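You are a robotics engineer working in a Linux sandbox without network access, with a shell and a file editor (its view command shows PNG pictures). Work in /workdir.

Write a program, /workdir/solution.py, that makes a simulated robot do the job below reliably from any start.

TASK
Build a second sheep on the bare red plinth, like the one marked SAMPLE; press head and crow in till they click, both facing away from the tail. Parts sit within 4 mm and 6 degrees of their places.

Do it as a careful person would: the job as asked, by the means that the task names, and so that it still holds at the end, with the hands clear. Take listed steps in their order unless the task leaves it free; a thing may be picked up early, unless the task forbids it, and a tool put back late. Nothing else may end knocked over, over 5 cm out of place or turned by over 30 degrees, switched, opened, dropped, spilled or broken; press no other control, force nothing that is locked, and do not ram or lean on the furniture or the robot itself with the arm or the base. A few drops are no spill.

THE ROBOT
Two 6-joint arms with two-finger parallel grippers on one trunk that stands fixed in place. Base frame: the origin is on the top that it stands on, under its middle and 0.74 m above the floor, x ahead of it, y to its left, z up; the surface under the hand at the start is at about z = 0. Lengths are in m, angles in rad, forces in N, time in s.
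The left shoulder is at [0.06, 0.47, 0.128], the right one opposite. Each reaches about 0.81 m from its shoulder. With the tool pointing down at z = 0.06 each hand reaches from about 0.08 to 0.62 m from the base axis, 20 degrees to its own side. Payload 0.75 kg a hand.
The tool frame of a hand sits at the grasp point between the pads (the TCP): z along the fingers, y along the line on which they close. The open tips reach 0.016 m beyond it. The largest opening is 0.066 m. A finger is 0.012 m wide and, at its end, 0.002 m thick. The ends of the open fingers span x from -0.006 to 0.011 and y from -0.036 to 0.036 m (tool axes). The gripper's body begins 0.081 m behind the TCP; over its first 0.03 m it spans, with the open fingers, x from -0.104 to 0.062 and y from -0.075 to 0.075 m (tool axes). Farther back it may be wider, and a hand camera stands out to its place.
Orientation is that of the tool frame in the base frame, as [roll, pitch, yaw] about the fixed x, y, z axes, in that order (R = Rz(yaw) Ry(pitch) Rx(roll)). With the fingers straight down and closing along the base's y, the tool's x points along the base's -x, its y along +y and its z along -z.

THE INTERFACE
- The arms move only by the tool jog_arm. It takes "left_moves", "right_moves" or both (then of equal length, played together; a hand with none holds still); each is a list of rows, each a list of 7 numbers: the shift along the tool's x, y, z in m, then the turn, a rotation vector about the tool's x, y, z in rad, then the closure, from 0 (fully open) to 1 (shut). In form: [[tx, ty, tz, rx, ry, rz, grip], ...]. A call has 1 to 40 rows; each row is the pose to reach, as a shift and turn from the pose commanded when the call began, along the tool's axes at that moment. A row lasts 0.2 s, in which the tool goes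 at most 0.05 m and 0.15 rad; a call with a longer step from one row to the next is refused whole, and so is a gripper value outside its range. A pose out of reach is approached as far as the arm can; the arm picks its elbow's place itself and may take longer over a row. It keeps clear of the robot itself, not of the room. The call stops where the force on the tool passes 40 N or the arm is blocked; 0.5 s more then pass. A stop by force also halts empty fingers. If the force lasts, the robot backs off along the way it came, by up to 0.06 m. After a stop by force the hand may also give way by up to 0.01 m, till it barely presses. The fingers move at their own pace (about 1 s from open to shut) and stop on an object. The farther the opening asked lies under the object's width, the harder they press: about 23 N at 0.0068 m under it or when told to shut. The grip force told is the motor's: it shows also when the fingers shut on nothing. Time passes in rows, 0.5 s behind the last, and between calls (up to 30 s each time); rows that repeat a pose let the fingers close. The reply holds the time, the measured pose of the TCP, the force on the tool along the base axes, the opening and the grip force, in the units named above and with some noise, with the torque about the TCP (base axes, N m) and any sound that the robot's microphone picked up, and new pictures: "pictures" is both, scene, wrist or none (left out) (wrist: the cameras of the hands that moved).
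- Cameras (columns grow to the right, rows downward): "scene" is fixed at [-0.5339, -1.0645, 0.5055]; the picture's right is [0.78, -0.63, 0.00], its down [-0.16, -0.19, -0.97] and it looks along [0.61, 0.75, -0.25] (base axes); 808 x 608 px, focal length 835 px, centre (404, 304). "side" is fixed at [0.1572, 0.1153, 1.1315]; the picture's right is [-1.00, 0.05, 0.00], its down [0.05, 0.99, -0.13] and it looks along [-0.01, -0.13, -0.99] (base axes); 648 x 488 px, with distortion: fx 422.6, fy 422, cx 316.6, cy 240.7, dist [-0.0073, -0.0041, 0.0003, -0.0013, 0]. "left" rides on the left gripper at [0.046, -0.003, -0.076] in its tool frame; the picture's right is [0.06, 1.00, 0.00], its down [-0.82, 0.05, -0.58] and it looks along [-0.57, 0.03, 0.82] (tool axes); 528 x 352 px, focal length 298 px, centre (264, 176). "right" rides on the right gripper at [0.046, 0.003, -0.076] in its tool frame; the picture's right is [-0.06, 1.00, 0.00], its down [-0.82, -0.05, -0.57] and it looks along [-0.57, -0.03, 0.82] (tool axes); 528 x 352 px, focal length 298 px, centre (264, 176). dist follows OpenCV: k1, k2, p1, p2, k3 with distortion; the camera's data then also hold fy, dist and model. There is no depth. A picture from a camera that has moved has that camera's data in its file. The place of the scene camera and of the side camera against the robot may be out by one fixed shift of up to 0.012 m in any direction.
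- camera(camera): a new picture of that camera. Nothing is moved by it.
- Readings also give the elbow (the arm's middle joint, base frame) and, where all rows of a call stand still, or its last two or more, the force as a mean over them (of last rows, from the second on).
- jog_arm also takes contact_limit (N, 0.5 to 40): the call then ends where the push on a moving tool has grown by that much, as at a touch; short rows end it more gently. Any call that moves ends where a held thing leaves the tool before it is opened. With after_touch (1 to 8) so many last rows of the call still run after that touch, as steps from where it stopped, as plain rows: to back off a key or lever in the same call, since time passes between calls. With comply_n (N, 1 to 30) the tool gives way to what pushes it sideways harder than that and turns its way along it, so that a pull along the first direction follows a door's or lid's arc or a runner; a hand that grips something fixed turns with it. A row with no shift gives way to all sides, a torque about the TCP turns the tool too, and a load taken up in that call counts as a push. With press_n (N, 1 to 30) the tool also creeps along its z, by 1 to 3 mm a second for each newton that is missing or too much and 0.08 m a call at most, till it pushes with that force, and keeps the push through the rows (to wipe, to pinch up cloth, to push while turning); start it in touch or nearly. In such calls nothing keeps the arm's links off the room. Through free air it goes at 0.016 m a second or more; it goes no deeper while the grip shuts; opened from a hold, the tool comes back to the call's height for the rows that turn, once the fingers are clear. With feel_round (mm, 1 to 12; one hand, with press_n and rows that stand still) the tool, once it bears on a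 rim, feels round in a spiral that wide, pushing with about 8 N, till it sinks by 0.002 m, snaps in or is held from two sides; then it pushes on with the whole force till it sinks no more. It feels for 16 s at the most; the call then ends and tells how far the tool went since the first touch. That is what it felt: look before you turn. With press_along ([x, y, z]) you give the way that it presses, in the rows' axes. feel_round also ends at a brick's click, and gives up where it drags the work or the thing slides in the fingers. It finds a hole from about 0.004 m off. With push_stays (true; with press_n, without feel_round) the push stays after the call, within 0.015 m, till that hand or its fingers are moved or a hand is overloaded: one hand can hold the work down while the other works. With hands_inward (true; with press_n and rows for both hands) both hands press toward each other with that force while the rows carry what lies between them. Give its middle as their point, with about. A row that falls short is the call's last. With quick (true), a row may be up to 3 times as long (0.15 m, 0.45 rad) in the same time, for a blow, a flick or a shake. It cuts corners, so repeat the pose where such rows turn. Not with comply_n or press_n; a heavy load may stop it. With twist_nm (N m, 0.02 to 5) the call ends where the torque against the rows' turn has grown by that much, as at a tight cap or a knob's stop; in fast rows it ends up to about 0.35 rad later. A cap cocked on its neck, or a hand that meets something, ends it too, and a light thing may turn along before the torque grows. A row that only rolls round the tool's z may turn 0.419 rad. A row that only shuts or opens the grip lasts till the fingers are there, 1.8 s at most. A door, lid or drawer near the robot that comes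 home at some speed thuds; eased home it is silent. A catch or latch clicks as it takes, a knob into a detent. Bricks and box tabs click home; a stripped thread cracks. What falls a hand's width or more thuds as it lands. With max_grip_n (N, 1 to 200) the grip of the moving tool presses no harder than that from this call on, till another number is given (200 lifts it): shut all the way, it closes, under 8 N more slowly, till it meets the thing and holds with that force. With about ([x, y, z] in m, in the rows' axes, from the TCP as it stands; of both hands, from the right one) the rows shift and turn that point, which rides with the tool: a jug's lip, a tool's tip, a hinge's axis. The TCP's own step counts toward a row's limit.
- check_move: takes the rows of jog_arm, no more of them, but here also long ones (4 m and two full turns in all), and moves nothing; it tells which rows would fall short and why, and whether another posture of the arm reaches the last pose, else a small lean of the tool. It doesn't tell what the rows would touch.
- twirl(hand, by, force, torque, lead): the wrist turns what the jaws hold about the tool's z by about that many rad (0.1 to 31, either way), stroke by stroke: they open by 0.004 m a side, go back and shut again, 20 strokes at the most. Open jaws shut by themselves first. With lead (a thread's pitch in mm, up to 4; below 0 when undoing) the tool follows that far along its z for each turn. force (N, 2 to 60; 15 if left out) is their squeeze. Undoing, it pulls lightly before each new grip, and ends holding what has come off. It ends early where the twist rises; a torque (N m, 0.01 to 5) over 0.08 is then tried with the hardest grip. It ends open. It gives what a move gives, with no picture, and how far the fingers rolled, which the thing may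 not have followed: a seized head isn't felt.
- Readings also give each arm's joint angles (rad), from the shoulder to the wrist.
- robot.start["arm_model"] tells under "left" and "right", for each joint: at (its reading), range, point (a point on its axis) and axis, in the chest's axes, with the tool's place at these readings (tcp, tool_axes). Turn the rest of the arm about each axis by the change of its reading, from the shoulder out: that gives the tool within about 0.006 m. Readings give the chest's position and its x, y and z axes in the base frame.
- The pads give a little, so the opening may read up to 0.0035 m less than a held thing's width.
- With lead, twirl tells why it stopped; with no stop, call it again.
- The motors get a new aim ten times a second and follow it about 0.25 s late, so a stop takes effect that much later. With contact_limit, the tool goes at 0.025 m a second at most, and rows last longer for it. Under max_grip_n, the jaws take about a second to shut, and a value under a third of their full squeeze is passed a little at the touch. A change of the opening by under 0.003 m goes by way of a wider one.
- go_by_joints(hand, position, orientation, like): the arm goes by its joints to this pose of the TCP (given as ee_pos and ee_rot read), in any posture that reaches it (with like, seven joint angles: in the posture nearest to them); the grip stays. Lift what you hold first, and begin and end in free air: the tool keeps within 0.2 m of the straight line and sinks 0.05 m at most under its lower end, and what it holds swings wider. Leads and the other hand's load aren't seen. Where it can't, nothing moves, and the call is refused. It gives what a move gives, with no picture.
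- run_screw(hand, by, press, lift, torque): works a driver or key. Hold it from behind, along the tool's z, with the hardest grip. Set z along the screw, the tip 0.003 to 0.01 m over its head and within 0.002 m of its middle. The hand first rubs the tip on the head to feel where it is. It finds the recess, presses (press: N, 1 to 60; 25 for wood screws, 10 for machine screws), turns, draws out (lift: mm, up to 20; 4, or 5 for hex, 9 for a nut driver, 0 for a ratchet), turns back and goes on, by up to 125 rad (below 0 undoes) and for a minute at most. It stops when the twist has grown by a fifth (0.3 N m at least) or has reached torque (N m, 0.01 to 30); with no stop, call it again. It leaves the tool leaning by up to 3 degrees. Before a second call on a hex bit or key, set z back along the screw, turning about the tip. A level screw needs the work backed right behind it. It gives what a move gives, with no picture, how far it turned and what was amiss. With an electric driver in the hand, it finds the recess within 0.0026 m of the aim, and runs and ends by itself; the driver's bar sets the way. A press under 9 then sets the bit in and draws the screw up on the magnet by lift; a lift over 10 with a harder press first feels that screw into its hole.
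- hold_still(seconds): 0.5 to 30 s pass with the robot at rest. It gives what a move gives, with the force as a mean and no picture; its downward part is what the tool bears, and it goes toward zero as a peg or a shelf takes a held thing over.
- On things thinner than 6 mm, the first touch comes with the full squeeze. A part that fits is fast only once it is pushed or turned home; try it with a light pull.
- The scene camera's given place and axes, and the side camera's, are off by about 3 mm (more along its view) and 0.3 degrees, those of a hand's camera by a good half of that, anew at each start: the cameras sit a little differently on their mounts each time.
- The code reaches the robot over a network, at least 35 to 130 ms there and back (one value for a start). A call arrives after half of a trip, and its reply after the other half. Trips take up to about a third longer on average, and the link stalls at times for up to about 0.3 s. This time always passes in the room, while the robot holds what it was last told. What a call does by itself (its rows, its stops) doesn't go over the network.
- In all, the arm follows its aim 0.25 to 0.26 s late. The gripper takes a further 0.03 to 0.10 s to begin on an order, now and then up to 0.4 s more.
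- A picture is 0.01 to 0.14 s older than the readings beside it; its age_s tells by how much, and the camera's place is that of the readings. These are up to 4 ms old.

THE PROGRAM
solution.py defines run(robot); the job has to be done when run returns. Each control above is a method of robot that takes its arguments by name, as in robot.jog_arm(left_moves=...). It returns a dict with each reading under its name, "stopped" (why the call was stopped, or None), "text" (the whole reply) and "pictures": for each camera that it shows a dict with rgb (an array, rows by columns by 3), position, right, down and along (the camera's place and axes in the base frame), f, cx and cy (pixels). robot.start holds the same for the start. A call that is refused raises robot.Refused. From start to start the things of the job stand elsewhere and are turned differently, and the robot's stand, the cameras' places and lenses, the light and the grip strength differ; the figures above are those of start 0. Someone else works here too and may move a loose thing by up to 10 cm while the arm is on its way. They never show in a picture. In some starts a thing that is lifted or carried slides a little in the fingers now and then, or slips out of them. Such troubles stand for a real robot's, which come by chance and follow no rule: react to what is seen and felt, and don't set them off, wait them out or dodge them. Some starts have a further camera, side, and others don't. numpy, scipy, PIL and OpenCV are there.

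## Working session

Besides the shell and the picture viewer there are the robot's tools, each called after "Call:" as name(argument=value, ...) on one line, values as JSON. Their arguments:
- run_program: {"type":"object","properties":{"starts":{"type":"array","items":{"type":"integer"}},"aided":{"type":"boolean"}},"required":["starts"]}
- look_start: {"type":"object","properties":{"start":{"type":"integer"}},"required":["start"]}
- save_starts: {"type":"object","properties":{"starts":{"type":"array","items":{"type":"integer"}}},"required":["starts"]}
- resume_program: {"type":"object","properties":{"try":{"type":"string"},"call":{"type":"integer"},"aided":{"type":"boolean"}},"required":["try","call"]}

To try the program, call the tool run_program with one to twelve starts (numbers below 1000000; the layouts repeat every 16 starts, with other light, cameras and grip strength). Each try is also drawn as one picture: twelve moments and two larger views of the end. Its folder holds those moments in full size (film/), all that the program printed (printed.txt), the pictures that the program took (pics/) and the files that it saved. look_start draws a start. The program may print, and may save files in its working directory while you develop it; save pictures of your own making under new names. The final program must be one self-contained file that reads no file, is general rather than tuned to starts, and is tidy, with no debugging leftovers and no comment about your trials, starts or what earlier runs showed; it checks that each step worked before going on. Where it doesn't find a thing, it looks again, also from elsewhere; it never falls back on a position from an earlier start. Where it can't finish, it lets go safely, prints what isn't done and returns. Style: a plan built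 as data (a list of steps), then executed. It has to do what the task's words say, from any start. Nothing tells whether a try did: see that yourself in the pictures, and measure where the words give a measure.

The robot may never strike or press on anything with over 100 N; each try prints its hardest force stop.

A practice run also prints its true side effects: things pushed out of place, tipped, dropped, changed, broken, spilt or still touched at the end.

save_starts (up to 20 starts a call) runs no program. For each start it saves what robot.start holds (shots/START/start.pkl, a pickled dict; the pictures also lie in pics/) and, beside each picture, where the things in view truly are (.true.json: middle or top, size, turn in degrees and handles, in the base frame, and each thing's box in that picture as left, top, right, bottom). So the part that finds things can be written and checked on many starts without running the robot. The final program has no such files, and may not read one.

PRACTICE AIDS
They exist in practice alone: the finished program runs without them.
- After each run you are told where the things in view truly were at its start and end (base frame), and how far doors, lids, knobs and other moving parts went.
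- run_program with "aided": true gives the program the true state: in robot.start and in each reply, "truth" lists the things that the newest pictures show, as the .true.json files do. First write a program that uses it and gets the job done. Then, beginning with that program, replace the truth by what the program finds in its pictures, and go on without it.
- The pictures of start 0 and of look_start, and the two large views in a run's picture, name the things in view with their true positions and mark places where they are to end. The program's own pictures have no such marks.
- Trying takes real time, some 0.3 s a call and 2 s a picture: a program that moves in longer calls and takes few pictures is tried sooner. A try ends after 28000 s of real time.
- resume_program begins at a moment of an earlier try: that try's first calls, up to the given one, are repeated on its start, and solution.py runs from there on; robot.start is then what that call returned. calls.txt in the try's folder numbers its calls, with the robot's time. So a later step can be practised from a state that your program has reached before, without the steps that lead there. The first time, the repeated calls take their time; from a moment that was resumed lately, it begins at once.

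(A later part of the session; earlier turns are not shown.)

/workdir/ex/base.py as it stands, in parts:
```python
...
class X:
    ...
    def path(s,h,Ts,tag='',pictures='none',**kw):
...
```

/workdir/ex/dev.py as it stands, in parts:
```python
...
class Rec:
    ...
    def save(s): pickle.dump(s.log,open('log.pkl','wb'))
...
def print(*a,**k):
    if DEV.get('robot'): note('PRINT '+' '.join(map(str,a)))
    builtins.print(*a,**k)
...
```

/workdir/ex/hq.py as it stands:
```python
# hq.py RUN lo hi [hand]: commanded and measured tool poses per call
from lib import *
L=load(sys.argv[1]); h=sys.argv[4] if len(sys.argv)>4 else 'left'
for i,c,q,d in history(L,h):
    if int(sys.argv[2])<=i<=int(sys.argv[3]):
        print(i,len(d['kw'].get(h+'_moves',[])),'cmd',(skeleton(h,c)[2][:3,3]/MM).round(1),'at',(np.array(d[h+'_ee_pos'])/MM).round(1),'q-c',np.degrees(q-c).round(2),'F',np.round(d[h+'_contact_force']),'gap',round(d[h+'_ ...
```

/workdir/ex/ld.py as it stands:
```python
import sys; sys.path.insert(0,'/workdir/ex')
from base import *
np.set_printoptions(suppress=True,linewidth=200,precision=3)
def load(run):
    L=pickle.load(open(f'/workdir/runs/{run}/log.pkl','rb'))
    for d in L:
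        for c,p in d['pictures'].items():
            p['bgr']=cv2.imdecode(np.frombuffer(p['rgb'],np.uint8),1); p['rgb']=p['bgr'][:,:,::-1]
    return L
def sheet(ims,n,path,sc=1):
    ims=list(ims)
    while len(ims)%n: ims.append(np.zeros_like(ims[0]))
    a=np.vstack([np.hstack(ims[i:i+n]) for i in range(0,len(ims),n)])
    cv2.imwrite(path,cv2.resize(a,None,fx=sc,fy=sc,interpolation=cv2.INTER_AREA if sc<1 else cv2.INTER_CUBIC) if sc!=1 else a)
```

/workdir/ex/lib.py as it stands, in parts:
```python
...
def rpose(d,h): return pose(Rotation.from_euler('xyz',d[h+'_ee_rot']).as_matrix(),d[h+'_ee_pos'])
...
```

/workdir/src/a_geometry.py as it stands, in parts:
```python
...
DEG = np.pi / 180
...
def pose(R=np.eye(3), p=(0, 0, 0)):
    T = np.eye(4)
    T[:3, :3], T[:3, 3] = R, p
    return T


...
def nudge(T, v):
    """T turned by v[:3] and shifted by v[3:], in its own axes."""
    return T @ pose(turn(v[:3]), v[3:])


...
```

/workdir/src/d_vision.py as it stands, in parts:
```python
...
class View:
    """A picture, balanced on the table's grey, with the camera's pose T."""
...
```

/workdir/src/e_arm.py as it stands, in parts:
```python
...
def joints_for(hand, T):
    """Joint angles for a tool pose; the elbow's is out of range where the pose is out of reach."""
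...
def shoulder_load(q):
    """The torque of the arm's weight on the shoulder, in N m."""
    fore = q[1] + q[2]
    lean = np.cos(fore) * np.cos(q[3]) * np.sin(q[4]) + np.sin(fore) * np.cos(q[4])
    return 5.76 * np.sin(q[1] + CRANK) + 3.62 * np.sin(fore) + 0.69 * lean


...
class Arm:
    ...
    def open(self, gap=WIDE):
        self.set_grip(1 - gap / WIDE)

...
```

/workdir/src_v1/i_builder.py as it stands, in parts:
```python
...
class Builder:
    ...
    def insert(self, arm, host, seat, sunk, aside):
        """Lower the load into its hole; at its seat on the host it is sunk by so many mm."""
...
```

View /workdir/v/a.png

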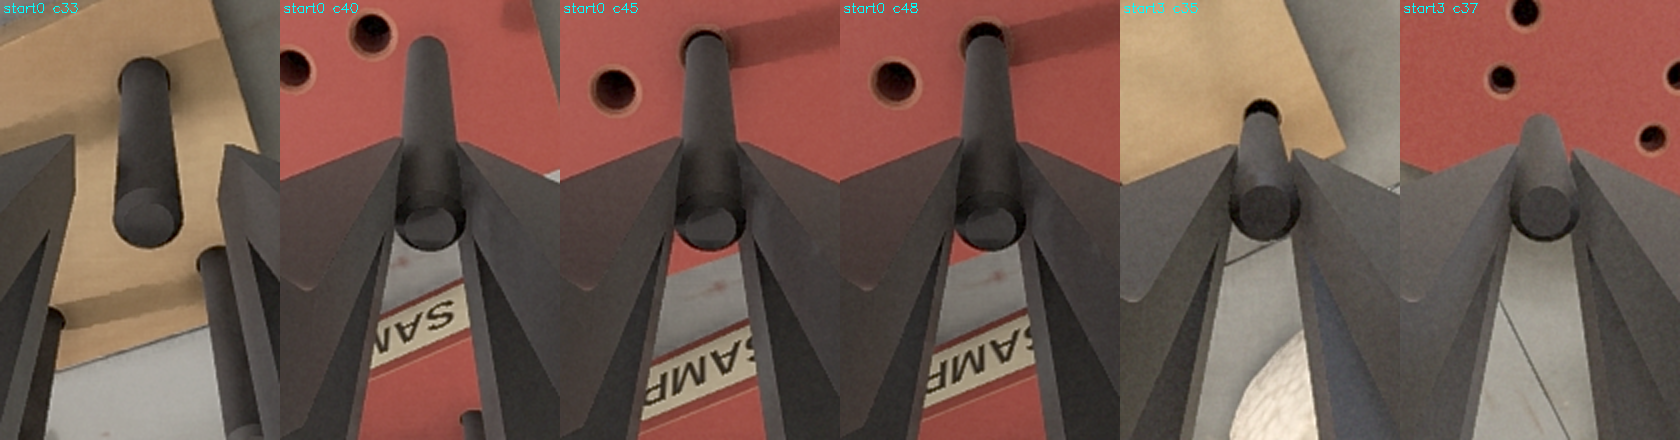

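```bash
cd /workdir; export OMP_NUM_THREADS=1; python ex/hq.py 016_start2 64 73 | cut -c1-150; echo; python ex/hq.py 016_start4 70 81| cut -c1-150; grep -v search runs/016_start4/trace.txt | sed -n '4,22p' | cut -c1-100; python - <<'E'
import sys; sys.path.insert(0,'ex')
from lib import *
L=load('016_start3'); g=None
for i in (9,35,37):
    v=View(L[i]['pictures']['left'],np.eye(4),g); g=v.grey if g is None else g
    print(i,v.grey,v.rgb[105,266].round(2),v.rgb[105,250].round(2),v.rgb[148,266].round(2),v.rgb[190,266].round(2))
E
```

```text
64 8 cmd [401.2  94.6 125.9] at [401.   95.4 119.7] q-c [ 0.11  0.61  0.15 -0.15  0.01  0.24] F [ 4. -3.  4.] gap 8.5  
65 8 cmd [401.2  94.6 128.1] at [401.7  96.1 121.7] q-c [ 0.33  0.59  0.25 -0.45 -0.06  0.63] F [ 4. -2.  3.] gap 8.5  
66 8 cmd [400.8  94.2 128.6] at [400.6  95.2 122.7] q-c [ 0.1   0.52  0.26 -0.1  -0.04 -0.04] F [ 3. -2.  4.] gap 8.5  
68 8 cmd [400.4  94.4 129. ] at [400.1  96.1 119. ] q-c [ 0.25  0.94  0.32 -0.38  0.03  0.23] F [ 6. -5.  4.] gap 8.5  
69 8 cmd [400.7  94.1 132. ] at [401.5  95.4 121.7] q-c [ 0.34  1.12  0.08 -0.45  0.05  0.43] F [ 6. -5.  3.] gap 8.5  
70 8 cmd [400.2  94.2 132.6] at [400.9  96.3 120.5] q-c [ 0.33  1.19  0.31 -0.29 -0.05  0.36] F [ 6. -4.  1.] gap 8.5  
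71 8 cmd [400.1  93.9 133.7] at [400.5  95.5 125.1] q-c [ 0.32  0.96  0.02 -0.4   0.25  0.39] F [ 5. -4.  3.] gap 8.5  
73 1 cmd [400.2  93.8 129.7] at [400.   94.5 124.4] q-c [ 0.01  0.57  0.05  0.07  0.13 -0.03] F [ 1. -1.  3.] gap 8.5  

70 1 cmd [298.8  39.9 118.1] at [298.8  40.  115.7] q-c [ 0.09  0.41 -0.23 -0.22  0.29  0.04] F [1. 0. 4.] gap 8.6  
71 1 cmd [298.8  39.9 116.6] at [299.   39.8 114.5] q-c [ 0.1   0.45 -0.35 -0.22  0.37  0.05] F [ 2. -2.  5.] gap 8.6  
72 1 cmd [298.8  39.9 115.7] at [298.8  39.9 113.4] q-c [ 0.08  0.42 -0.26 -0.22  0.31  0.05] F [ 2. -2.  4.] gap 8.6  
73 1 cmd [298.8  39.9 114.6] at [298.9  40.  112.4] q-c [ 0.1   0.41 -0.26 -0.22  0.32  0.07] F [ 2. -2.  5.] gap 8.6  
74 1 cmd [298.9  39.9 113.6] at [298.9  39.8 111.7] q-c [ 0.08  0.39 -0.28 -0.2   0.31  0.05] F [ 2. -2.  4.] gap 8.6  
75 1 cmd [298.9  39.9 112.9] at [298.6  40.  110.8] q-c [ 0.07  0.37 -0.21 -0.22  0.32  0.05] F [ 2. -4.  5.] gap 8.6  
76 1 cmd [298.9  39.9 112. ] at [298.7  40.1 109.1] q-c [ 0.07  0.35 -0.03 -0.2   0.1   0.01] F [ 3. -4.  5.] gap 8.6  
77 1 cmd [298.9  39.9 110.3] at [298.8  40.  107.5] q-c [ 0.08  0.37 -0.08 -0.21  0.13  0.02] F [ 2. -4.  4.] gap 8.6  
78 1 cmd [298.9  39.8 108.7] at [298.8  40.1 106.9] q-c [ 0.07  0.23 -0.04 -0.17  0.12 -0.04] F [ 2. -4.  4.] gap 8.6  
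79 1 cmd [298.9  39.8 108.1] at [298.8  40.1 106.4] q-c [ 0.07  0.23 -0.05 -0.17  0.13 -0.04] F [ 2. -3.  5.] gap 8.6  
80 1 cmd [298.9  39.8 107.6] at [298.8  40.1 106.1] q-c [ 0.07  0.22 -0.08 -0.17  0.17 -0.04] F [ 3. -5.  4.] gap 8.6  
81 3 cmd [300.4  37.1 131.8] at [298.9  39.9 110.9] q-c [-0.01  1.95  0.76  0.03 -0.12 -0.08] F [-2.  5. -6.] gap 8.6  
c39 grip leg 0.5s left cost 0.67 w10/24 at [ 0.  0. 68.] slope 0 tilt 0
c43 rack s=0.88/184 m=0.78 [-0.1  0.1  0.1] [ 1.3 -0.5  0.1]
c48 leg s=0.80/44 m=0.80 [ 0.1 -0.1  0.2] [-0.4 -0.3  0.5]
c49 grasped leg gap 8.6
c51 leg* s=0.81/38 m=0.81 [-0.4  0.1  0.5] [-0.1 -0.4 -0.4]
c53 plinth s=0.94/91 m=0.82 [0.  0.1 0.1] [-0.4 -1.4  0.4]
c53 leg* s=0.85/34 m=0.85 [ 0.3 -0.  -0.1] [ 0.1  0.4 -0. ]
c55 plinth s=0.93/91 m=0.85 [-0.  -0.1 -0. ] [0.3 0.2 0.7]
c55 leg* s=0.87/41 m=0.87 [0.  0.  0.1] [ 0.   0.  -0.1]
c60 leg* s=0.79/39 m=0.79 [0.5 1.  0.1] [-1.2  0.7 -0.1]
c60 plinth s=0.90/79 m=0.67 [ 0. -0.  0.] [ 0.2 -0.3 -0.3]
c63 leg* s=0.76/39 m=0.76 [ 0.6  0.8 -0.1] [-0.9  0.7 -0.2]
c63 plinth s=0.93/83 m=0.79 [ 0.   0.  -0.1] [-0.1  0.2  0.1]
c66 leg* s=0.69/37 m=0.69 [ 0.4  1.2 -0. ] [-1.4  0.5 -0.1]
c66 plinth s=0.92/77 m=0.77 [ 0.  -0.   0.1] [ 0.1  0.1 -0.2]
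c71 lower goal 15 got 14.5 F[ 2. -2.  5.]
c80 lower goal -2 got 6.1 F[ 3. -5.  4.]
c85 plinth s=0.91/100 m=0.66 [ 0.   0.  -0.1] [0.  0.3 0.2]
c85 leg s=0.56/24 m=0.56 [ 0.2 -0.4  0.1] [0.5 0.9 0. ]
9 [144.111 137.444 122.444] [1.02 0.79 0.6 ] [1.02 0.79 0.57] [0.79 0.76 0.77] [1.04 1.03 1.06]
35 [141.    134.444 121.   ] [0.41 0.4  0.43] [1.07 0.84 0.61] [0.16 0.15 0.15] [0.92 0.94 0.95]
37 [105.167  98.778  90.   ] [0.74 0.73 0.73] [1.29 0.52 0.48] [0.33 0.3  0.36] [1.14 1.17 1.16]
```

```bash
cd /workdir; export OMP_NUM_THREADS=1; cat > ex/fr2.py <<'E'
from lib import *
def light(run):
    return pickle.load(open(f'/workdir/runs/{run}/log.pkl','rb'))
def moves(L,h='left'):
    cmd=None; qp=None
    for i,d in enumerate(L):
        kw=d['kw']
        if d['call']=='go_by_joints' and kw['hand']==h: cmd=pose(Rotation.from_euler('xyz',kw['orientation']).as_matrix(),kw['position']); qp=joints_for(h,rpose(d,h))
        elif d['call']=='jog_arm' and h+'_moves' in kw:
            C=np.array([joints_for(h,cmd)]+[joints_for(h,nudge(cmd,np.r_[r[3:6],r[:3]])) for r in np.array(kw[h+'_moves'])]); r=np.array(kw[h+'_moves'][-1]); cmd=nudge(cmd,np.r_[r[3:6],r[:3]])
            q=joints_for(h,rpose(d,h))
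            if d['stopped']: cmd=rpose(d,h)
            else: yield i,C,qp,q,d
            qp=q
if __name__=='__main__':
  for s in range(12):
    D=[]
    for i,C,qp,q,d in moves(light(f'016_start{s}')):
        if len(C)<3: continue
        for j in range(6):
            dc=np.diff(C[:,j]); w=np.sign(dc[-1]); k=len(dc)
            while k>0 and dc[k-1]*w>=-1e-9: k-=1
            run_=abs(C[-1,j]-C[k,j])
            if run_>5*DEG: D.append((j,w,shoulder_load(q),(q[j]-C[-1,j])/DEG,abs(dc[-1])/DEG))
    D=np.array(D); o=f'{s:2d}'
    for j in range(6):
        for w in(1,-1):
            k=(D[:,0]==j)&(D[:,1]==w)
            if j==1:
                A=np.c_[np.ones(k.sum()),D[k,2]-6]; c=np.linalg.lstsq(A,D[k,3],rcond=None)[0]; o+=f' [{c[0]:.2f}{c[1]:+.2f}L~{np.std(D[k,3]-A@c):.2f}]'
            else: o+=f' {np.median(D[k,3]):+.2f}~{np.std(D[k,3]):.2f}'
        o+=' |'
    print(o)
E
python ex/fr2.py
```

```text
 0 -0.14~0.21 +0.16~0.19 | [0.04+0.07L~0.33] [2.28+0.23L~0.14] | -0.05~0.37 +1.05~0.39 | -0.07~0.38 +0.19~0.25 | -0.37~0.20 +0.22~0.36 | -0.36~0.23 +0.30~0.17 |
 1 -0.16~0.19 +0.22~0.17 | [0.06+0.10L~0.19] [2.33+0.29L~0.17] | -0.17~0.22 +0.95~0.33 | -0.07~0.14 +0.30~0.16 | -0.22~0.18 +0.38~0.28 | -0.39~0.23 +0.37~0.18 |
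 2 -0.19~0.12 +0.29~0.13 | [0.08+0.15L~0.30] [2.50+0.31L~0.30] | -0.26~0.40 +0.87~0.49 | -0.33~0.21 +0.39~0.21 | -0.22~0.25 +0.48~0.31 | -0.30~0.17 +0.35~0.18 |
 3 -0.30~0.12 +0.19~0.09 | [0.12+0.03L~0.13] [2.38+0.31L~0.04] | -0.42~0.26 +0.85~0.35 | -0.17~0.12 +0.13~0.13 | -0.21~0.21 +0.65~0.07 | -0.49~0.29 +0.30~0.09 |
 4 -0.22~0.13 +0.36~0.12 | [0.18+0.06L~0.10] [2.38+0.26L~0.23] | -0.32~0.35 +0.69~0.26 | -0.09~0.09 +0.25~0.15 | -0.16~0.22 +0.40~0.23 | -0.51~0.34 +0.29~0.14 |
 5 -0.12~0.15 +0.25~0.19 | [-0.12+0.07L~0.22] [2.23+0.30L~0.20] | +0.07~0.34 +1.02~0.32 | -0.28~0.27 +0.24~0.14 | -0.38~0.21 +0.24~0.31 | -0.24~0.17 +0.31~0.20 |
 6 -0.35~0.05 +0.28~0.11 | [0.22-0.22L~0.18] [2.79+0.41L~0.09] | -0.52~0.28 +1.18~0.46 | -0.08~0.05 +0.29~0.23 | -0.48~0.28 +0.45~0.20 | -0.29~0.06 +0.34~0.02 |
 7 -0.00~0.18 +0.23~0.09 | [0.11-0.19L~0.38] [2.29+0.24L~0.27] | -0.06~0.60 +1.34~0.71 | -0.32~0.00 +0.28~0.13 | -0.57~0.42 +0.17~0.33 | -0.25~0.18 +0.39~0.26 |
 8 -0.30~0.15 +0.20~0.33 | [0.26+0.20L~0.39] [2.49+0.30L~0.29] | -0.36~0.40 +0.78~0.65 | -0.26~0.28 +0.33~0.16 | -0.32~0.32 +0.30~0.34 | -0.24~0.33 +0.28~0.32 |
 9 -0.20~0.03 +0.22~0.05 | [0.15+0.05L~0.09] [2.18+0.19L~0.03] | -0.08~0.15 +0.90~0.13 | -0.21~0.08 +0.56~0.03 | -0.32~0.12 +0.39~0.20 | -0.55~0.08 +0.31~0.14 |
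10 -0.12~0.18 +0.23~0.12 | [0.06+0.16L~0.23] [2.38+0.30L~0.12] | -0.10~0.28 +0.90~0.29 | -0.20~0.15 +0.37~0.22 | -0.39~0.23 +0.31~0.22 | -0.25~0.20 +0.47~0.18 |
11 -0.22~0.13 +0.35~0.06 | [-0.01+0.10L~0.03] [2.67+0.33L~0.03] | -0.19~0.17 +0.78~0.12 | -0.09~0.03 +0.60~0.04 | -0.25~0.16 +0.49~0.12 | -0.33~0.24 +0.41~0.20 |
```

```bash
cd /workdir; export OMP_NUM_THREADS=1; cat > ex/fr3.py <<'E'
from fr2 import *
A=[]
for s in range(12):
    prev=-9;n=0
    for i,C,qp,q,d in moves(light(f'016_start{s}')):
        if len(C)<7: continue
        dc=np.diff(C,axis=0)[-5:]
        if np.abs(dc[-1]).min()>1e-6 and np.allclose(dc[-2]/dc[-1],2,atol=.15) and np.allclose(dc[-3]/dc[-1],4,atol=.3):
            n=n+1 if i-prev==1 else 0; prev=i
            for j in range(6):
                w=np.sign(dc[-1,j]); A.append((s,j,w,shoulder_load(q),(q[j]-C[-1,j])/DEG,abs(dc[-1,j])*20/DEG,n,w*(qp[j]-C[-6,j])/DEG,i))
A=np.array(A); np.save('/tmp/arr.npy',A)
print('attempt counts',np.bincount(A[A[:,1]==0,6].astype(int)))
for j in range(6):
    for w in(1,-1):
        k=(A[:,1]==j)&(A[:,2]==w); y=A[k,4]
        if k.sum()<5: continue
        X=np.c_[np.ones(k.sum()),A[k,3]-6,A[k,5]-.6]; c=np.linalg.lstsq(X,y,rcond=None)[0]; r=y-X@c
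        within=np.concatenate([r[A[k,0]==s]-r[A[k,0]==s].mean() for s in range(12) if (A[k,0]==s).any()])
        print(j,w,k.sum(),'lead',np.percentile(A[k,5],[10,50,90]).round(2),'coef',c.round(2),'sd',r.std().round(2),'within',within.std().round(2),'pct',np.percentile(y,[5,25,50,75,95]).round(2))
E
python ex/fr3.py
```

```text
attempt counts [217 182 117  60  24   9]
0 1 13 lead [0.6 0.6 0.6] coef [-1.000e-02 -1.000e-02  3.695e+11] sd 0.09 within 0.08 pct [-0.15 -0.1  -0.06  0.04  0.14]
0 -1 596 lead [0.6 0.6 0.6] coef [ 0.16  0.01 -0.  ] sd 0.1 within 0.1 pct [0.   0.09 0.15 0.23 0.33]
1 1 525 lead [0.6  0.6  0.79] coef [ 0.31  0.08 -0.23] sd 0.24 within 0.2 pct [-0.1   0.11  0.27  0.44  0.82]
1 -1 84 lead [0.59 0.59 0.59] coef [   0.82    0.49 -100.78] sd 0.18 within 0.18 pct [2.02 2.53 2.66 2.82 2.94]
2 1 605 lead [0.9  1.04 1.65] coef [-0.16  0.04  0.34] sd 0.25 within 0.23 pct [-0.38 -0.15  0.    0.19  0.54]
3 1 337 lead [0.6 0.6 0.6] coef [-0.17  0.04 -0.  ] sd 0.17 within 0.16 pct [-0.46 -0.26 -0.11 -0.03  0.1 ]
3 -1 272 lead [0.6 0.6 0.6] coef [ 0.18  0.02 -0.  ] sd 0.14 within 0.14 pct [-0.05  0.09  0.19  0.27  0.41]
4 -1 609 lead [1.38 1.43 1.65] coef [ 0.28 -0.04 -0.14] sd 0.2 within 0.2 pct [-0.22  0.02  0.15  0.29  0.46]
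5 1 242 lead [0.6 0.6 0.6] coef [-0.22 -0.    0.4 ] sd 0.17 within 0.16 pct [-0.47 -0.34 -0.22 -0.12  0.1 ]
5 -1 367 lead [0.6 0.6 0.6] coef [ 0.16 -0.02 -0.19] sd 0.18 within 0.17 pct [-0.15  0.03  0.14  0.26  0.47]
```

```bash
cd /workdir; export OMP_NUM_THREADS=1; grep -n "crow" runs/016_start10/trace.txt | cut -c1-120 | head -22; grep "head" runs/016_start10/trace.txt | cut -c1-120 | head -14; grep "head\|crow" runs/016_start1/trace.txt | cut -c1-100 | head -4; grep "head\|crow" runs/016_start8/trace.txt | grep -v "\*" | cut -c1-120 | head -30
```

```text
10:c17 search crow s=0.59/30 m=0.59 at [281.  65.   9.] tilt 91
191:c368 --- 20 put the crow in place (call 368)
194:c372 search crow s=0.57/123 m=0.55 at [282.  67.  12.] tilt 88
195:c372 PRINT put the crow in place: the crow is not where it was
198:c375 search crow s=0.57/42 m=0.57 at [281.  67.   8.] tilt 110
199:c375 --- 22 put the crow in place (call 375)
203:c379 search crow s=0.54/117 m=0.55 at [283.  67.  12.] tilt 88
204:c379 PRINT put the crow in place: the crow is not where it was
207:c382 search crow s=0.56/43 m=0.57 at [282.  67.  11.] tilt 105
208:c382 --- 24 put the crow in place (call 382)
211:c386 search crow s=0.54/117 m=0.57 at [282.  67.  12.] tilt 89
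212:c386 PRINT put the crow in place: the crow is not where it was
215:c389 search crow s=0.53/41 m=0.59 at [281.  68.  17.] tilt 107
216:c389 --- 26 put the crow in place (call 389)
219:c393 search crow s=0.48/105 m=0.47 at [282.  67.  11.] tilt 90
220:c393 PRINT put the crow in place: the crow is not where it was
223:c396 search crow s=0.55/44 m=0.58 at [281.  68.  14.] tilt 72
224:c396 --- 28 put the crow in place (call 396)
228:c400 search crow s=0.55/116 m=0.57 at [282.  67.  11.] tilt 89
229:c400 PRINT put the crow in place: the crow is not where it was
232:c403 search crow s=0.59/45 m=0.58 at [281.  67.   8.] tilt 100
233:c403 --- 30 put the crow in place (call 403)
c9 search head s=0.46/28 m=0.50 at [284.  84.  39.] tilt 131
c260 --- 14 put the head in place (call 260)
c264 search head -
c264 PRINT put the head in place: the head is not where it was
c271 search head s=0.58/40 m=0.72 at [411. -83.  33.] tilt 66
c271 --- 16 put the head in place (call 271)
c275 search head s=0.78/159 m=0.88 at [421. -94.  22.] tilt 115
c275 grip head 0.0s NONE
c275 grip head 5.3s left cost 2.50 w22/31 at [-1. -1.  8.] slope 110 tilt 23
c278 head s=0.83/282 m=0.92 [ 0.1  0.2 -0.1] [-0.5 -0.9 -0.2]
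c285 head s=0.80/123 m=0.92 [ 0.2  0.2 -0.2] [-0.3  0.4  0.3]
c286 grasped head gap 20.2
c288 head* s=0.77/92 m=0.91 [-0.8 -0.6 -0.8] [0.3 0.2 0.3]
c290 head* s=0.79/88 m=0.89 [0.2 0.1 0.2] [0.1 0.  0.1]
c13 search crow s=0.71/45 m=0.74 at [ 311. -196.    9.] tilt 88
c59 PRINT find the things: the head can't be found
c112 PRINT find the things: the head can't be found
c165 PRINT find the things: the head can't be found
c30 search head s=0.77/46 m=0.72 at [110.  49.  14.] tilt 68
c65 PRINT find the things: the crow can't be found
c118 PRINT find the things: the crow can't be found
c138 search crow s=0.70/27 m=0.67 at [288. -77.  19.] tilt 48
c456 --- 24 put the head in place (call 456)
c460 search head s=0.48/92 m=0.43 at [ 88. 122.  13.] tilt 67
c460 PRINT put the head in place: the head is not where it was
c463 search head s=0.77/51 m=0.73 at [ 89. 123.  12.] tilt 68
c463 --- 26 put the head in place (call 463)
c467 search head s=0.80/150 m=0.80 at [ 88. 122.  14.] tilt 67
c467 grip head 3.1s left cost 1.08 w22/36 at [-1. -1.  9.] slope 70 tilt 12
c470 head s=0.83/241 m=0.84 [0.2 0.1 0.2] [0.  0.3 0.1]
c475 head s=0.89/157 m=0.87 [-0.3  0.2  0. ] [-0.3  0.1 -0.3]
c476 grasped head gap 20.4
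c499 head s=0.86/73 m=0.85 [-0.   0.2 -1. ] [-2.6  1.   0.8]
c499 sits head [-0.6 -1.3  6.7][-0.7 -0.5 29.3] home=False
c499 --- 27 turn the head away from the tail (call 499)
c508 head s=0.87/186 m=0.87 [0.1 0.5 0.5] [ 0.6  1.2 -0.2]
c511 grasped head gap 24.3
c518 head s=0.84/114 m=0.81 [0.4 1.  0.4] [ 0.2 -1.8  0.2]
c518 sits head [-0.3 -0.1  5.7][0.5 1.2 0.3] home=False
c518 --- 28 press the head home (call 518)
c520 head s=0.83/104 m=0.81 [-0.2  0.   0.7] [ 0.1  0.1 -0.2]
c520 sits head [-0.2  0.   5.5][0.3 1.2 1. ] home=False
c534 --- 29 put the crow in place (call 534)
c538 search crow s=0.65/143 m=0.62 at [289. -75.  16.] tilt 79
c538 grip crow 1.1s NONE
c538 grip crow 6.3s NONE
c538 PRINT put the crow in place: no grip on the crow
c539 --- 31 put the crow in place (call 539)
```

```bash
cd /workdir && ls && wc -l src/*.py
```

```text
build.py
ex
mk.sh
pics
runs
shots
solution.py
src
src_v1
start0
t1.py
t2.py
v
  103 src/a_geometry.py
  104 src/b_shapes.py
   88 src/c_things.py
  313 src/d_vision.py
  205 src/e_arm.py
  270 src/f_world.py
  144 src/g_space.py
  158 src/h_grips.py
  406 src/i_builder.py
   55 src/j_plan.py
 1846 total
```

```bash
cd /workdir && cat src/a_geometry.py src/b_shapes.py src/c_things.py
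```

```text
import contextlib
import functools
import itertools
import re
from collections import Counter
from dataclasses import dataclass, replace

import cv2
import numpy as np
from scipy.spatial import ConvexHull, cKDTree
from scipy.spatial.transform import Rotation

MM = 0.001
DEG = np.pi / 180
UP = np.array([0.0, 0.0, 1.0])


class Setback(Exception):
    """A step did not work; it may be tried again after a new look."""


# ---------------------------------------------------------------- geometry

def turn(vector):
    return Rotation.from_rotvec(vector).as_matrix()


def rotvec(R):
    return Rotation.from_matrix(R).as_rotvec()


def rx(a):
    c, s = np.cos(a), np.sin(a)
    return np.array([[1, 0, 0], [0, c, -s], [0, s, c]])


def ry(a):
    c, s = np.cos(a), np.sin(a)
    return np.array([[c, 0, s], [0, 1, 0], [-s, 0, c]])


def rz(a):
    c, s = np.cos(a), np.sin(a)
    return np.array([[c, -s, 0], [s, c, 0], [0, 0, 1]])


def pose(R=np.eye(3), p=(0, 0, 0)):
    T = np.eye(4)
    T[:3, :3], T[:3, 3] = R, p
    return T


def shift(x=0.0, y=0.0, z=0.0):
    return pose(p=(x, y, z))


def inv(T):
    return pose(T[:3, :3].T, -T[:3, :3].T @ T[:3, 3])


def apply(T, points):
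    return np.asarray(points) @ T[:3, :3].T + T[:3, 3]


def nudge(T, v):
    """T turned by v[:3] and shifted by v[3:], in its own axes."""
    return T @ pose(turn(v[:3]), v[3:])


def between(A, B):
    """The nudge that takes A to B."""
    D = inv(A) @ B
    return np.r_[rotvec(D[:3, :3]), D[:3, 3]]


def norm(v):
    return np.linalg.norm(v, axis=-1)


def unit(v):
    return v / norm(v)[..., None]


def angle(a, b):
    return np.arctan2(norm(np.cross(a, b)), np.dot(a, b))


def wrap(a):
    return (a + np.pi) % (2 * np.pi) - np.pi


def heading(T):
    return np.arctan2(T[1, 0], T[0, 0])


def upright(T, z=0.0):
    return pose(rz(heading(T)), (T[0, 3], T[1, 3], z))


def sphere_points(n):
    k = np.arange(n) + 0.5
    z, a = 1 - 2 * k / n, k * np.pi * (3 - 5 ** 0.5)
    return np.c_[np.sqrt(1 - z * z) * np.cos(a), np.sqrt(1 - z * z) * np.sin(a), z]


# ------------------------------------------------------------------ shapes
# Every thing is a list of convex solids of one colour each; sizes are in mm.

class Solid:
    def __init__(self, colour, corners, axes=np.eye(3), centre=(0, 0, 0)):
        self.colour = colour
        self.points = (np.asarray(corners, float) @ axes.T + centre) * MM
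        hull = ConvexHull(self.points)
        self.triangles = self.points[hull.simplices]
        self.normals = hull.equations[:, :3]
        self.planes = np.unique(hull.equations.round(7), axis=0)
        self.low, self.high = self.points.min(0), self.points.max(0)
        self.middle = (self.low + self.high) / 2
        self.radius = norm(self.points - self.middle).max()

    def distance(self, points):
        """Signed distance, a little short beyond edges and corners."""
        return (points @ self.planes[:, :3].T + self.planes[:, 3]).max(-1)

    def clearance(self, points, radii, horizon):
        near = np.abs(points - self.middle) - (self.high - self.middle) < (radii + horizon)[:, None]
        near = near.all(1)
        return (self.distance(points[near]) - radii[near]).min(initial=horizon)

    def hides(self, eye, points):
        """Which of the points lie in or behind this solid, seen from eye."""
        rays = points - eye
        hidden = norm(np.cross(rays, self.middle - eye)) < self.radius * norm(rays)
        if hidden.any():
            a = self.planes[:, :3] @ eye + self.planes[:, 3] + 0.1 * MM
            b = rays[hidden] @ self.planes[:, :3].T
            with np.errstate(divide="ignore", invalid="ignore"):
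                t = -a / b
            hidden[hidden] = np.where(b < 0, t, 0).max(1) < np.where(b > 0, t, 1).min(1).clip(max=1)
        return hidden

    def moved(self, T):
        return Solid(self.colour, apply(T, self.points) / MM)


def ellipsoid(colour, centre, radii, axes=np.eye(3)):
    return Solid(colour, sphere_points(260 if max(radii) > 3 else 40) * radii, axes, centre)


def lathe(colour, profile, centre=(0, 0, 0), axes=np.eye(3)):
    a = np.arange(28) * np.pi / 14
    rings = [np.c_[r * np.cos(a), r * np.sin(a), np.full(28, z)] for r, z in profile]
    return Solid(colour, np.vstack(rings), axes, centre)


def box(colour, xs, ys, zs, centre=(0, 0, 0), axes=np.eye(3)):
    return Solid(colour, list(itertools.product(xs, ys, zs)), axes, centre)


def hole(x, y, z, radius):
    return lathe("hole", [(radius, z - 0.05), (radius, z + 0.05)], (x, y, 0))


def pillow(colour, levels, squareness):
    """A stack of rounded rectangles, each given as half length, half width and height."""
    a = np.arange(40) * np.pi / 20
    ring = np.c_[np.cos(a), np.sin(a)]
    ring /= np.linalg.norm(ring, squareness, axis=1)[:, None]
    return Solid(colour, np.vstack([np.c_[ring * (x, y), np.full(40, z)] for x, y, z in levels]))


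class Shape:
    def __init__(self, solids):
        self.solids = solids
        self.points = np.vstack([s.points for s in solids])
        self.low, self.high = self.points.min(0), self.points.max(0)
        self.middle = (self.low + self.high) / 2
        self.radius = norm(self.points - self.middle).max()

    def distance(self, points):
        return np.min([s.distance(points) for s in self.solids], axis=0)

    def clearance(self, points, radii, horizon):
        """The least distance to some balls, or the horizon if that is less."""
        near = np.abs(points - self.middle) - (self.high - self.middle) < (radii + horizon)[:, None]
        near = near.all(1)
        return min(s.clearance(points[near], radii[near], horizon) for s in self.solids) if near.any() else horizon

    @functools.cache
    def skin(self, spacing):
        """Even samples of the outer surface: points, normals and colours."""
        rng = np.random.default_rng(0)
        found = []
        for solid in self.solids:
            corners = solid.triangles
            area = norm(np.cross(corners[:, 1] - corners[:, 0], corners[:, 2] - corners[:, 0])) / 2
            face = rng.choice(len(area), int(12 * area.sum() / spacing ** 2) + 8, p=area / area.sum())
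            points = np.einsum("nk,nkj->nj", rng.dirichlet([1, 1, 1], len(face)), corners[face])
            tree, keep = cKDTree(points), np.ones(len(face), bool)
            for k, point in enumerate(points):
                if keep[k]:
                    keep[tree.query_ball_point(point, 0.75 * spacing)] = False
                    keep[k] = True
            points, normals = points[keep], solid.normals[face[keep]]
            outside = self.distance(points + 0.3 * MM * normals) > 0
            found.append((points[outside], normals[outside], np.full(outside.sum(), solid.colour, "U8")))
        return [np.concatenate(column) for column in zip(*found)]


# ------------------------------------------------------------------ things
# Head and crow have their origin where the peg begins; x is the way they face.

PLINTH_TOP, RACK_TOP, BODY_TOP, BELLY = 40, 28, 60, 85
LEG_LENGTH, LEG_DEPTH, RACK_FLOOR, PEG_LENGTH = 80, 20, 8, 14
LEG_HOLES = [(31, 12.5), (31, -12.5), (-31, 12.5), (-31, -12.5)]
RACK_HOLES = [(26, 26), (26, -26), (-26, 26), (-26, -26)]
SOCKETS = {"head": 33, "crow": -24}

PEG = lathe("wood", [(2.8, -PEG_LENGTH), (4, 1.2 - PEG_LENGTH), (4, 0.5)])
HEAD = Shape([
    PEG,
    lathe("black", [(10.9, 0), (10.9, 22)]),
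    ellipsoid("black", (12, 0, 28), (24.8, 12.8, 14), ry(17.5 * DEG)),
    *[ellipsoid("black", (-4, side * 18, 33), (5.4, 9.8, 2.4), rx(-side * 25.5 * DEG)) for side in (-1, 1)],
    ellipsoid("wool", (0, 0, 42), (11, 11, 6))])
CROW = Shape([
    PEG,
    lathe("brown", [(8, 0), (8, 4)]),
    lathe("brown", [(3, 1), (3, 24)]),
    ellipsoid("black", (-2, 0, 26), (22.9, 9, 11.5), ry(-21.7 * DEG)),
    ellipsoid("black", (16, 0, 39.8), (8.45, 8.45, 8.45)),
    lathe("yellow", [(3.3, 0), (0.1, 12)], (24, 0, 40), ry(90 * DEG)),
    box("black", (-14.7, 14.7), (-2.9, 2.9), (-4, 4), (-30.5, 0, 17.5), ry(-22.9 * DEG))])
LEG = Shape([lathe("black", [(3.9, 0), (5, 1.2), (5, LEG_LENGTH - 1.2), (3.9, LEG_LENGTH)])])
BODY = Shape([
    pillow("wool", [(52.6, 23.8, 0), (58.3, 26.9, 8), (60.8, 28.2, 19), (61.3, 28.5, 30),
                    (60.8, 28.2, 41), (58.3, 26.9, 52), (52.6, 23.8, BODY_TOP)], 3.42),
    ellipsoid("wool", (-63.6, 0, 33.7), (9.3, 7.9, 13)),
    *[hole(x, 0, BODY_TOP, 5.25) for x in SOCKETS.values()], *[hole(x, y, 0, 5.5) for x, y in LEG_HOLES]])
PLINTH = Shape([box("red", (-90, 90), (-55, 55), (0, PLINTH_TOP)),
                *[hole(x, y, PLINTH_TOP, 5) for x, y in LEG_HOLES]])
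RACK = Shape([box("wood", (-45, 45), (-45, 45), (0, RACK_TOP)), *[hole(x, y, RACK_TOP, 5.5) for x, y in RACK_HOLES]])
BLOCK = Shape([box("wood", (-70, 70), (-30, 30), (0, 24)), *[hole(x, 0, 24, 4) for x in (-45, 45)]])
LANTERN = Shape([lathe("black", [(82, 0), (82, 22)]), lathe("black", [(78, 150), (78, 163)]),
                 lathe("other", [(72, 22), (72, 150)]), lathe("other", [(74, 163), (74, 190), (20, 229)])])


def leg_seat(k):
    return shift(*np.r_[LEG_HOLES[k], PLINTH_TOP - LEG_DEPTH] * MM)


def socket(name):
    return shift(SOCKETS[name] * MM, 0, BODY_TOP * MM)


BODY_SEAT = shift(z=BELLY * MM)
SAMPLE = Shape([solid.moved(T) for shape, T in [
    (PLINTH, shift()), *[(LEG, leg_seat(k)) for k in range(4)], (BODY, BODY_SEAT),
    (HEAD, BODY_SEAT @ socket("head")), (CROW, BODY_SEAT @ socket("crow"))]
    for solid in shape.solids if solid.colour not in ("hole", "wood")])

# The robot's own fixed parts, in the base frame.
SHOULDERS = {"left": np.array([0.06, 0.47, 0.128]), "right": np.array([0.06, -0.47, 0.128])}
TRUNK = Shape([
    lathe("other", [(45, 0), (45, 35), (30, 95)]),
    lathe("other", [(24, 0), (24, 560)], (0, 0, 70), ry(-20 * DEG)),
    *[lathe("other", profile, (x / MM, y / MM, 0)) for x, y, _ in SHOULDERS.values()
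      for profile in ([(108, 0), (108, 15)], [(66, 0), (66, 85), (50, 160)])]])

# The bench's fittings, measured from the rack that is fixed to it.
WALLS = np.array([0.43, 0.325])
FITTINGS = Shape([
    Solid("other", [(x, y, z) for x, z in ((258, 0), (430, 0), (430, 270), (365, 270)) for y in (-885, -455)]),
    lathe("other", [(35, 0), (35, 128)], (40, -745, 0))])


@functools.cache
def fingers(gap):
    """The tapered fingers, in the tool's frame, at an opening in mm."""
    return Shape([Solid("black", [(x, side * (gap / 2 + y), z) for z, xs, ys in
                                  ((16.4, (-1.5, 8.5), (0, 1.8)), (-30, (-16.8, 17.8), (3.9, 21.8)))
                                  for x in xs for y in ys]) for side in (-1, 1)])


@functools.cache
def knuckles(gap):
    return Shape([Solid("black", [(x, side * (gap / 2 + y), z) for z, xs, ys in
                                  ((-30, (-18, 19), (2.5, 22)), (-47, (-26, 29), (3, 25)),
                                   (-58, (-28, 30), (3, 25)), (-85, (-20, 20), (3, 25)))
                                  for x in xs for y in ys]) for side in (-1, 1)])


PALM = Shape([box("other", (-24, 24), (-79, 79), (-116, -77)), box("other", (-36, 36), (-42, 42), (-235, -77)),
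              box("other", (20, 66), (-20, 20), (-120, -64)), box("other", (-116, -20), (-29, 29), (-150, -84))])
PAD = np.array([3.5, 0, 11]) * MM
```

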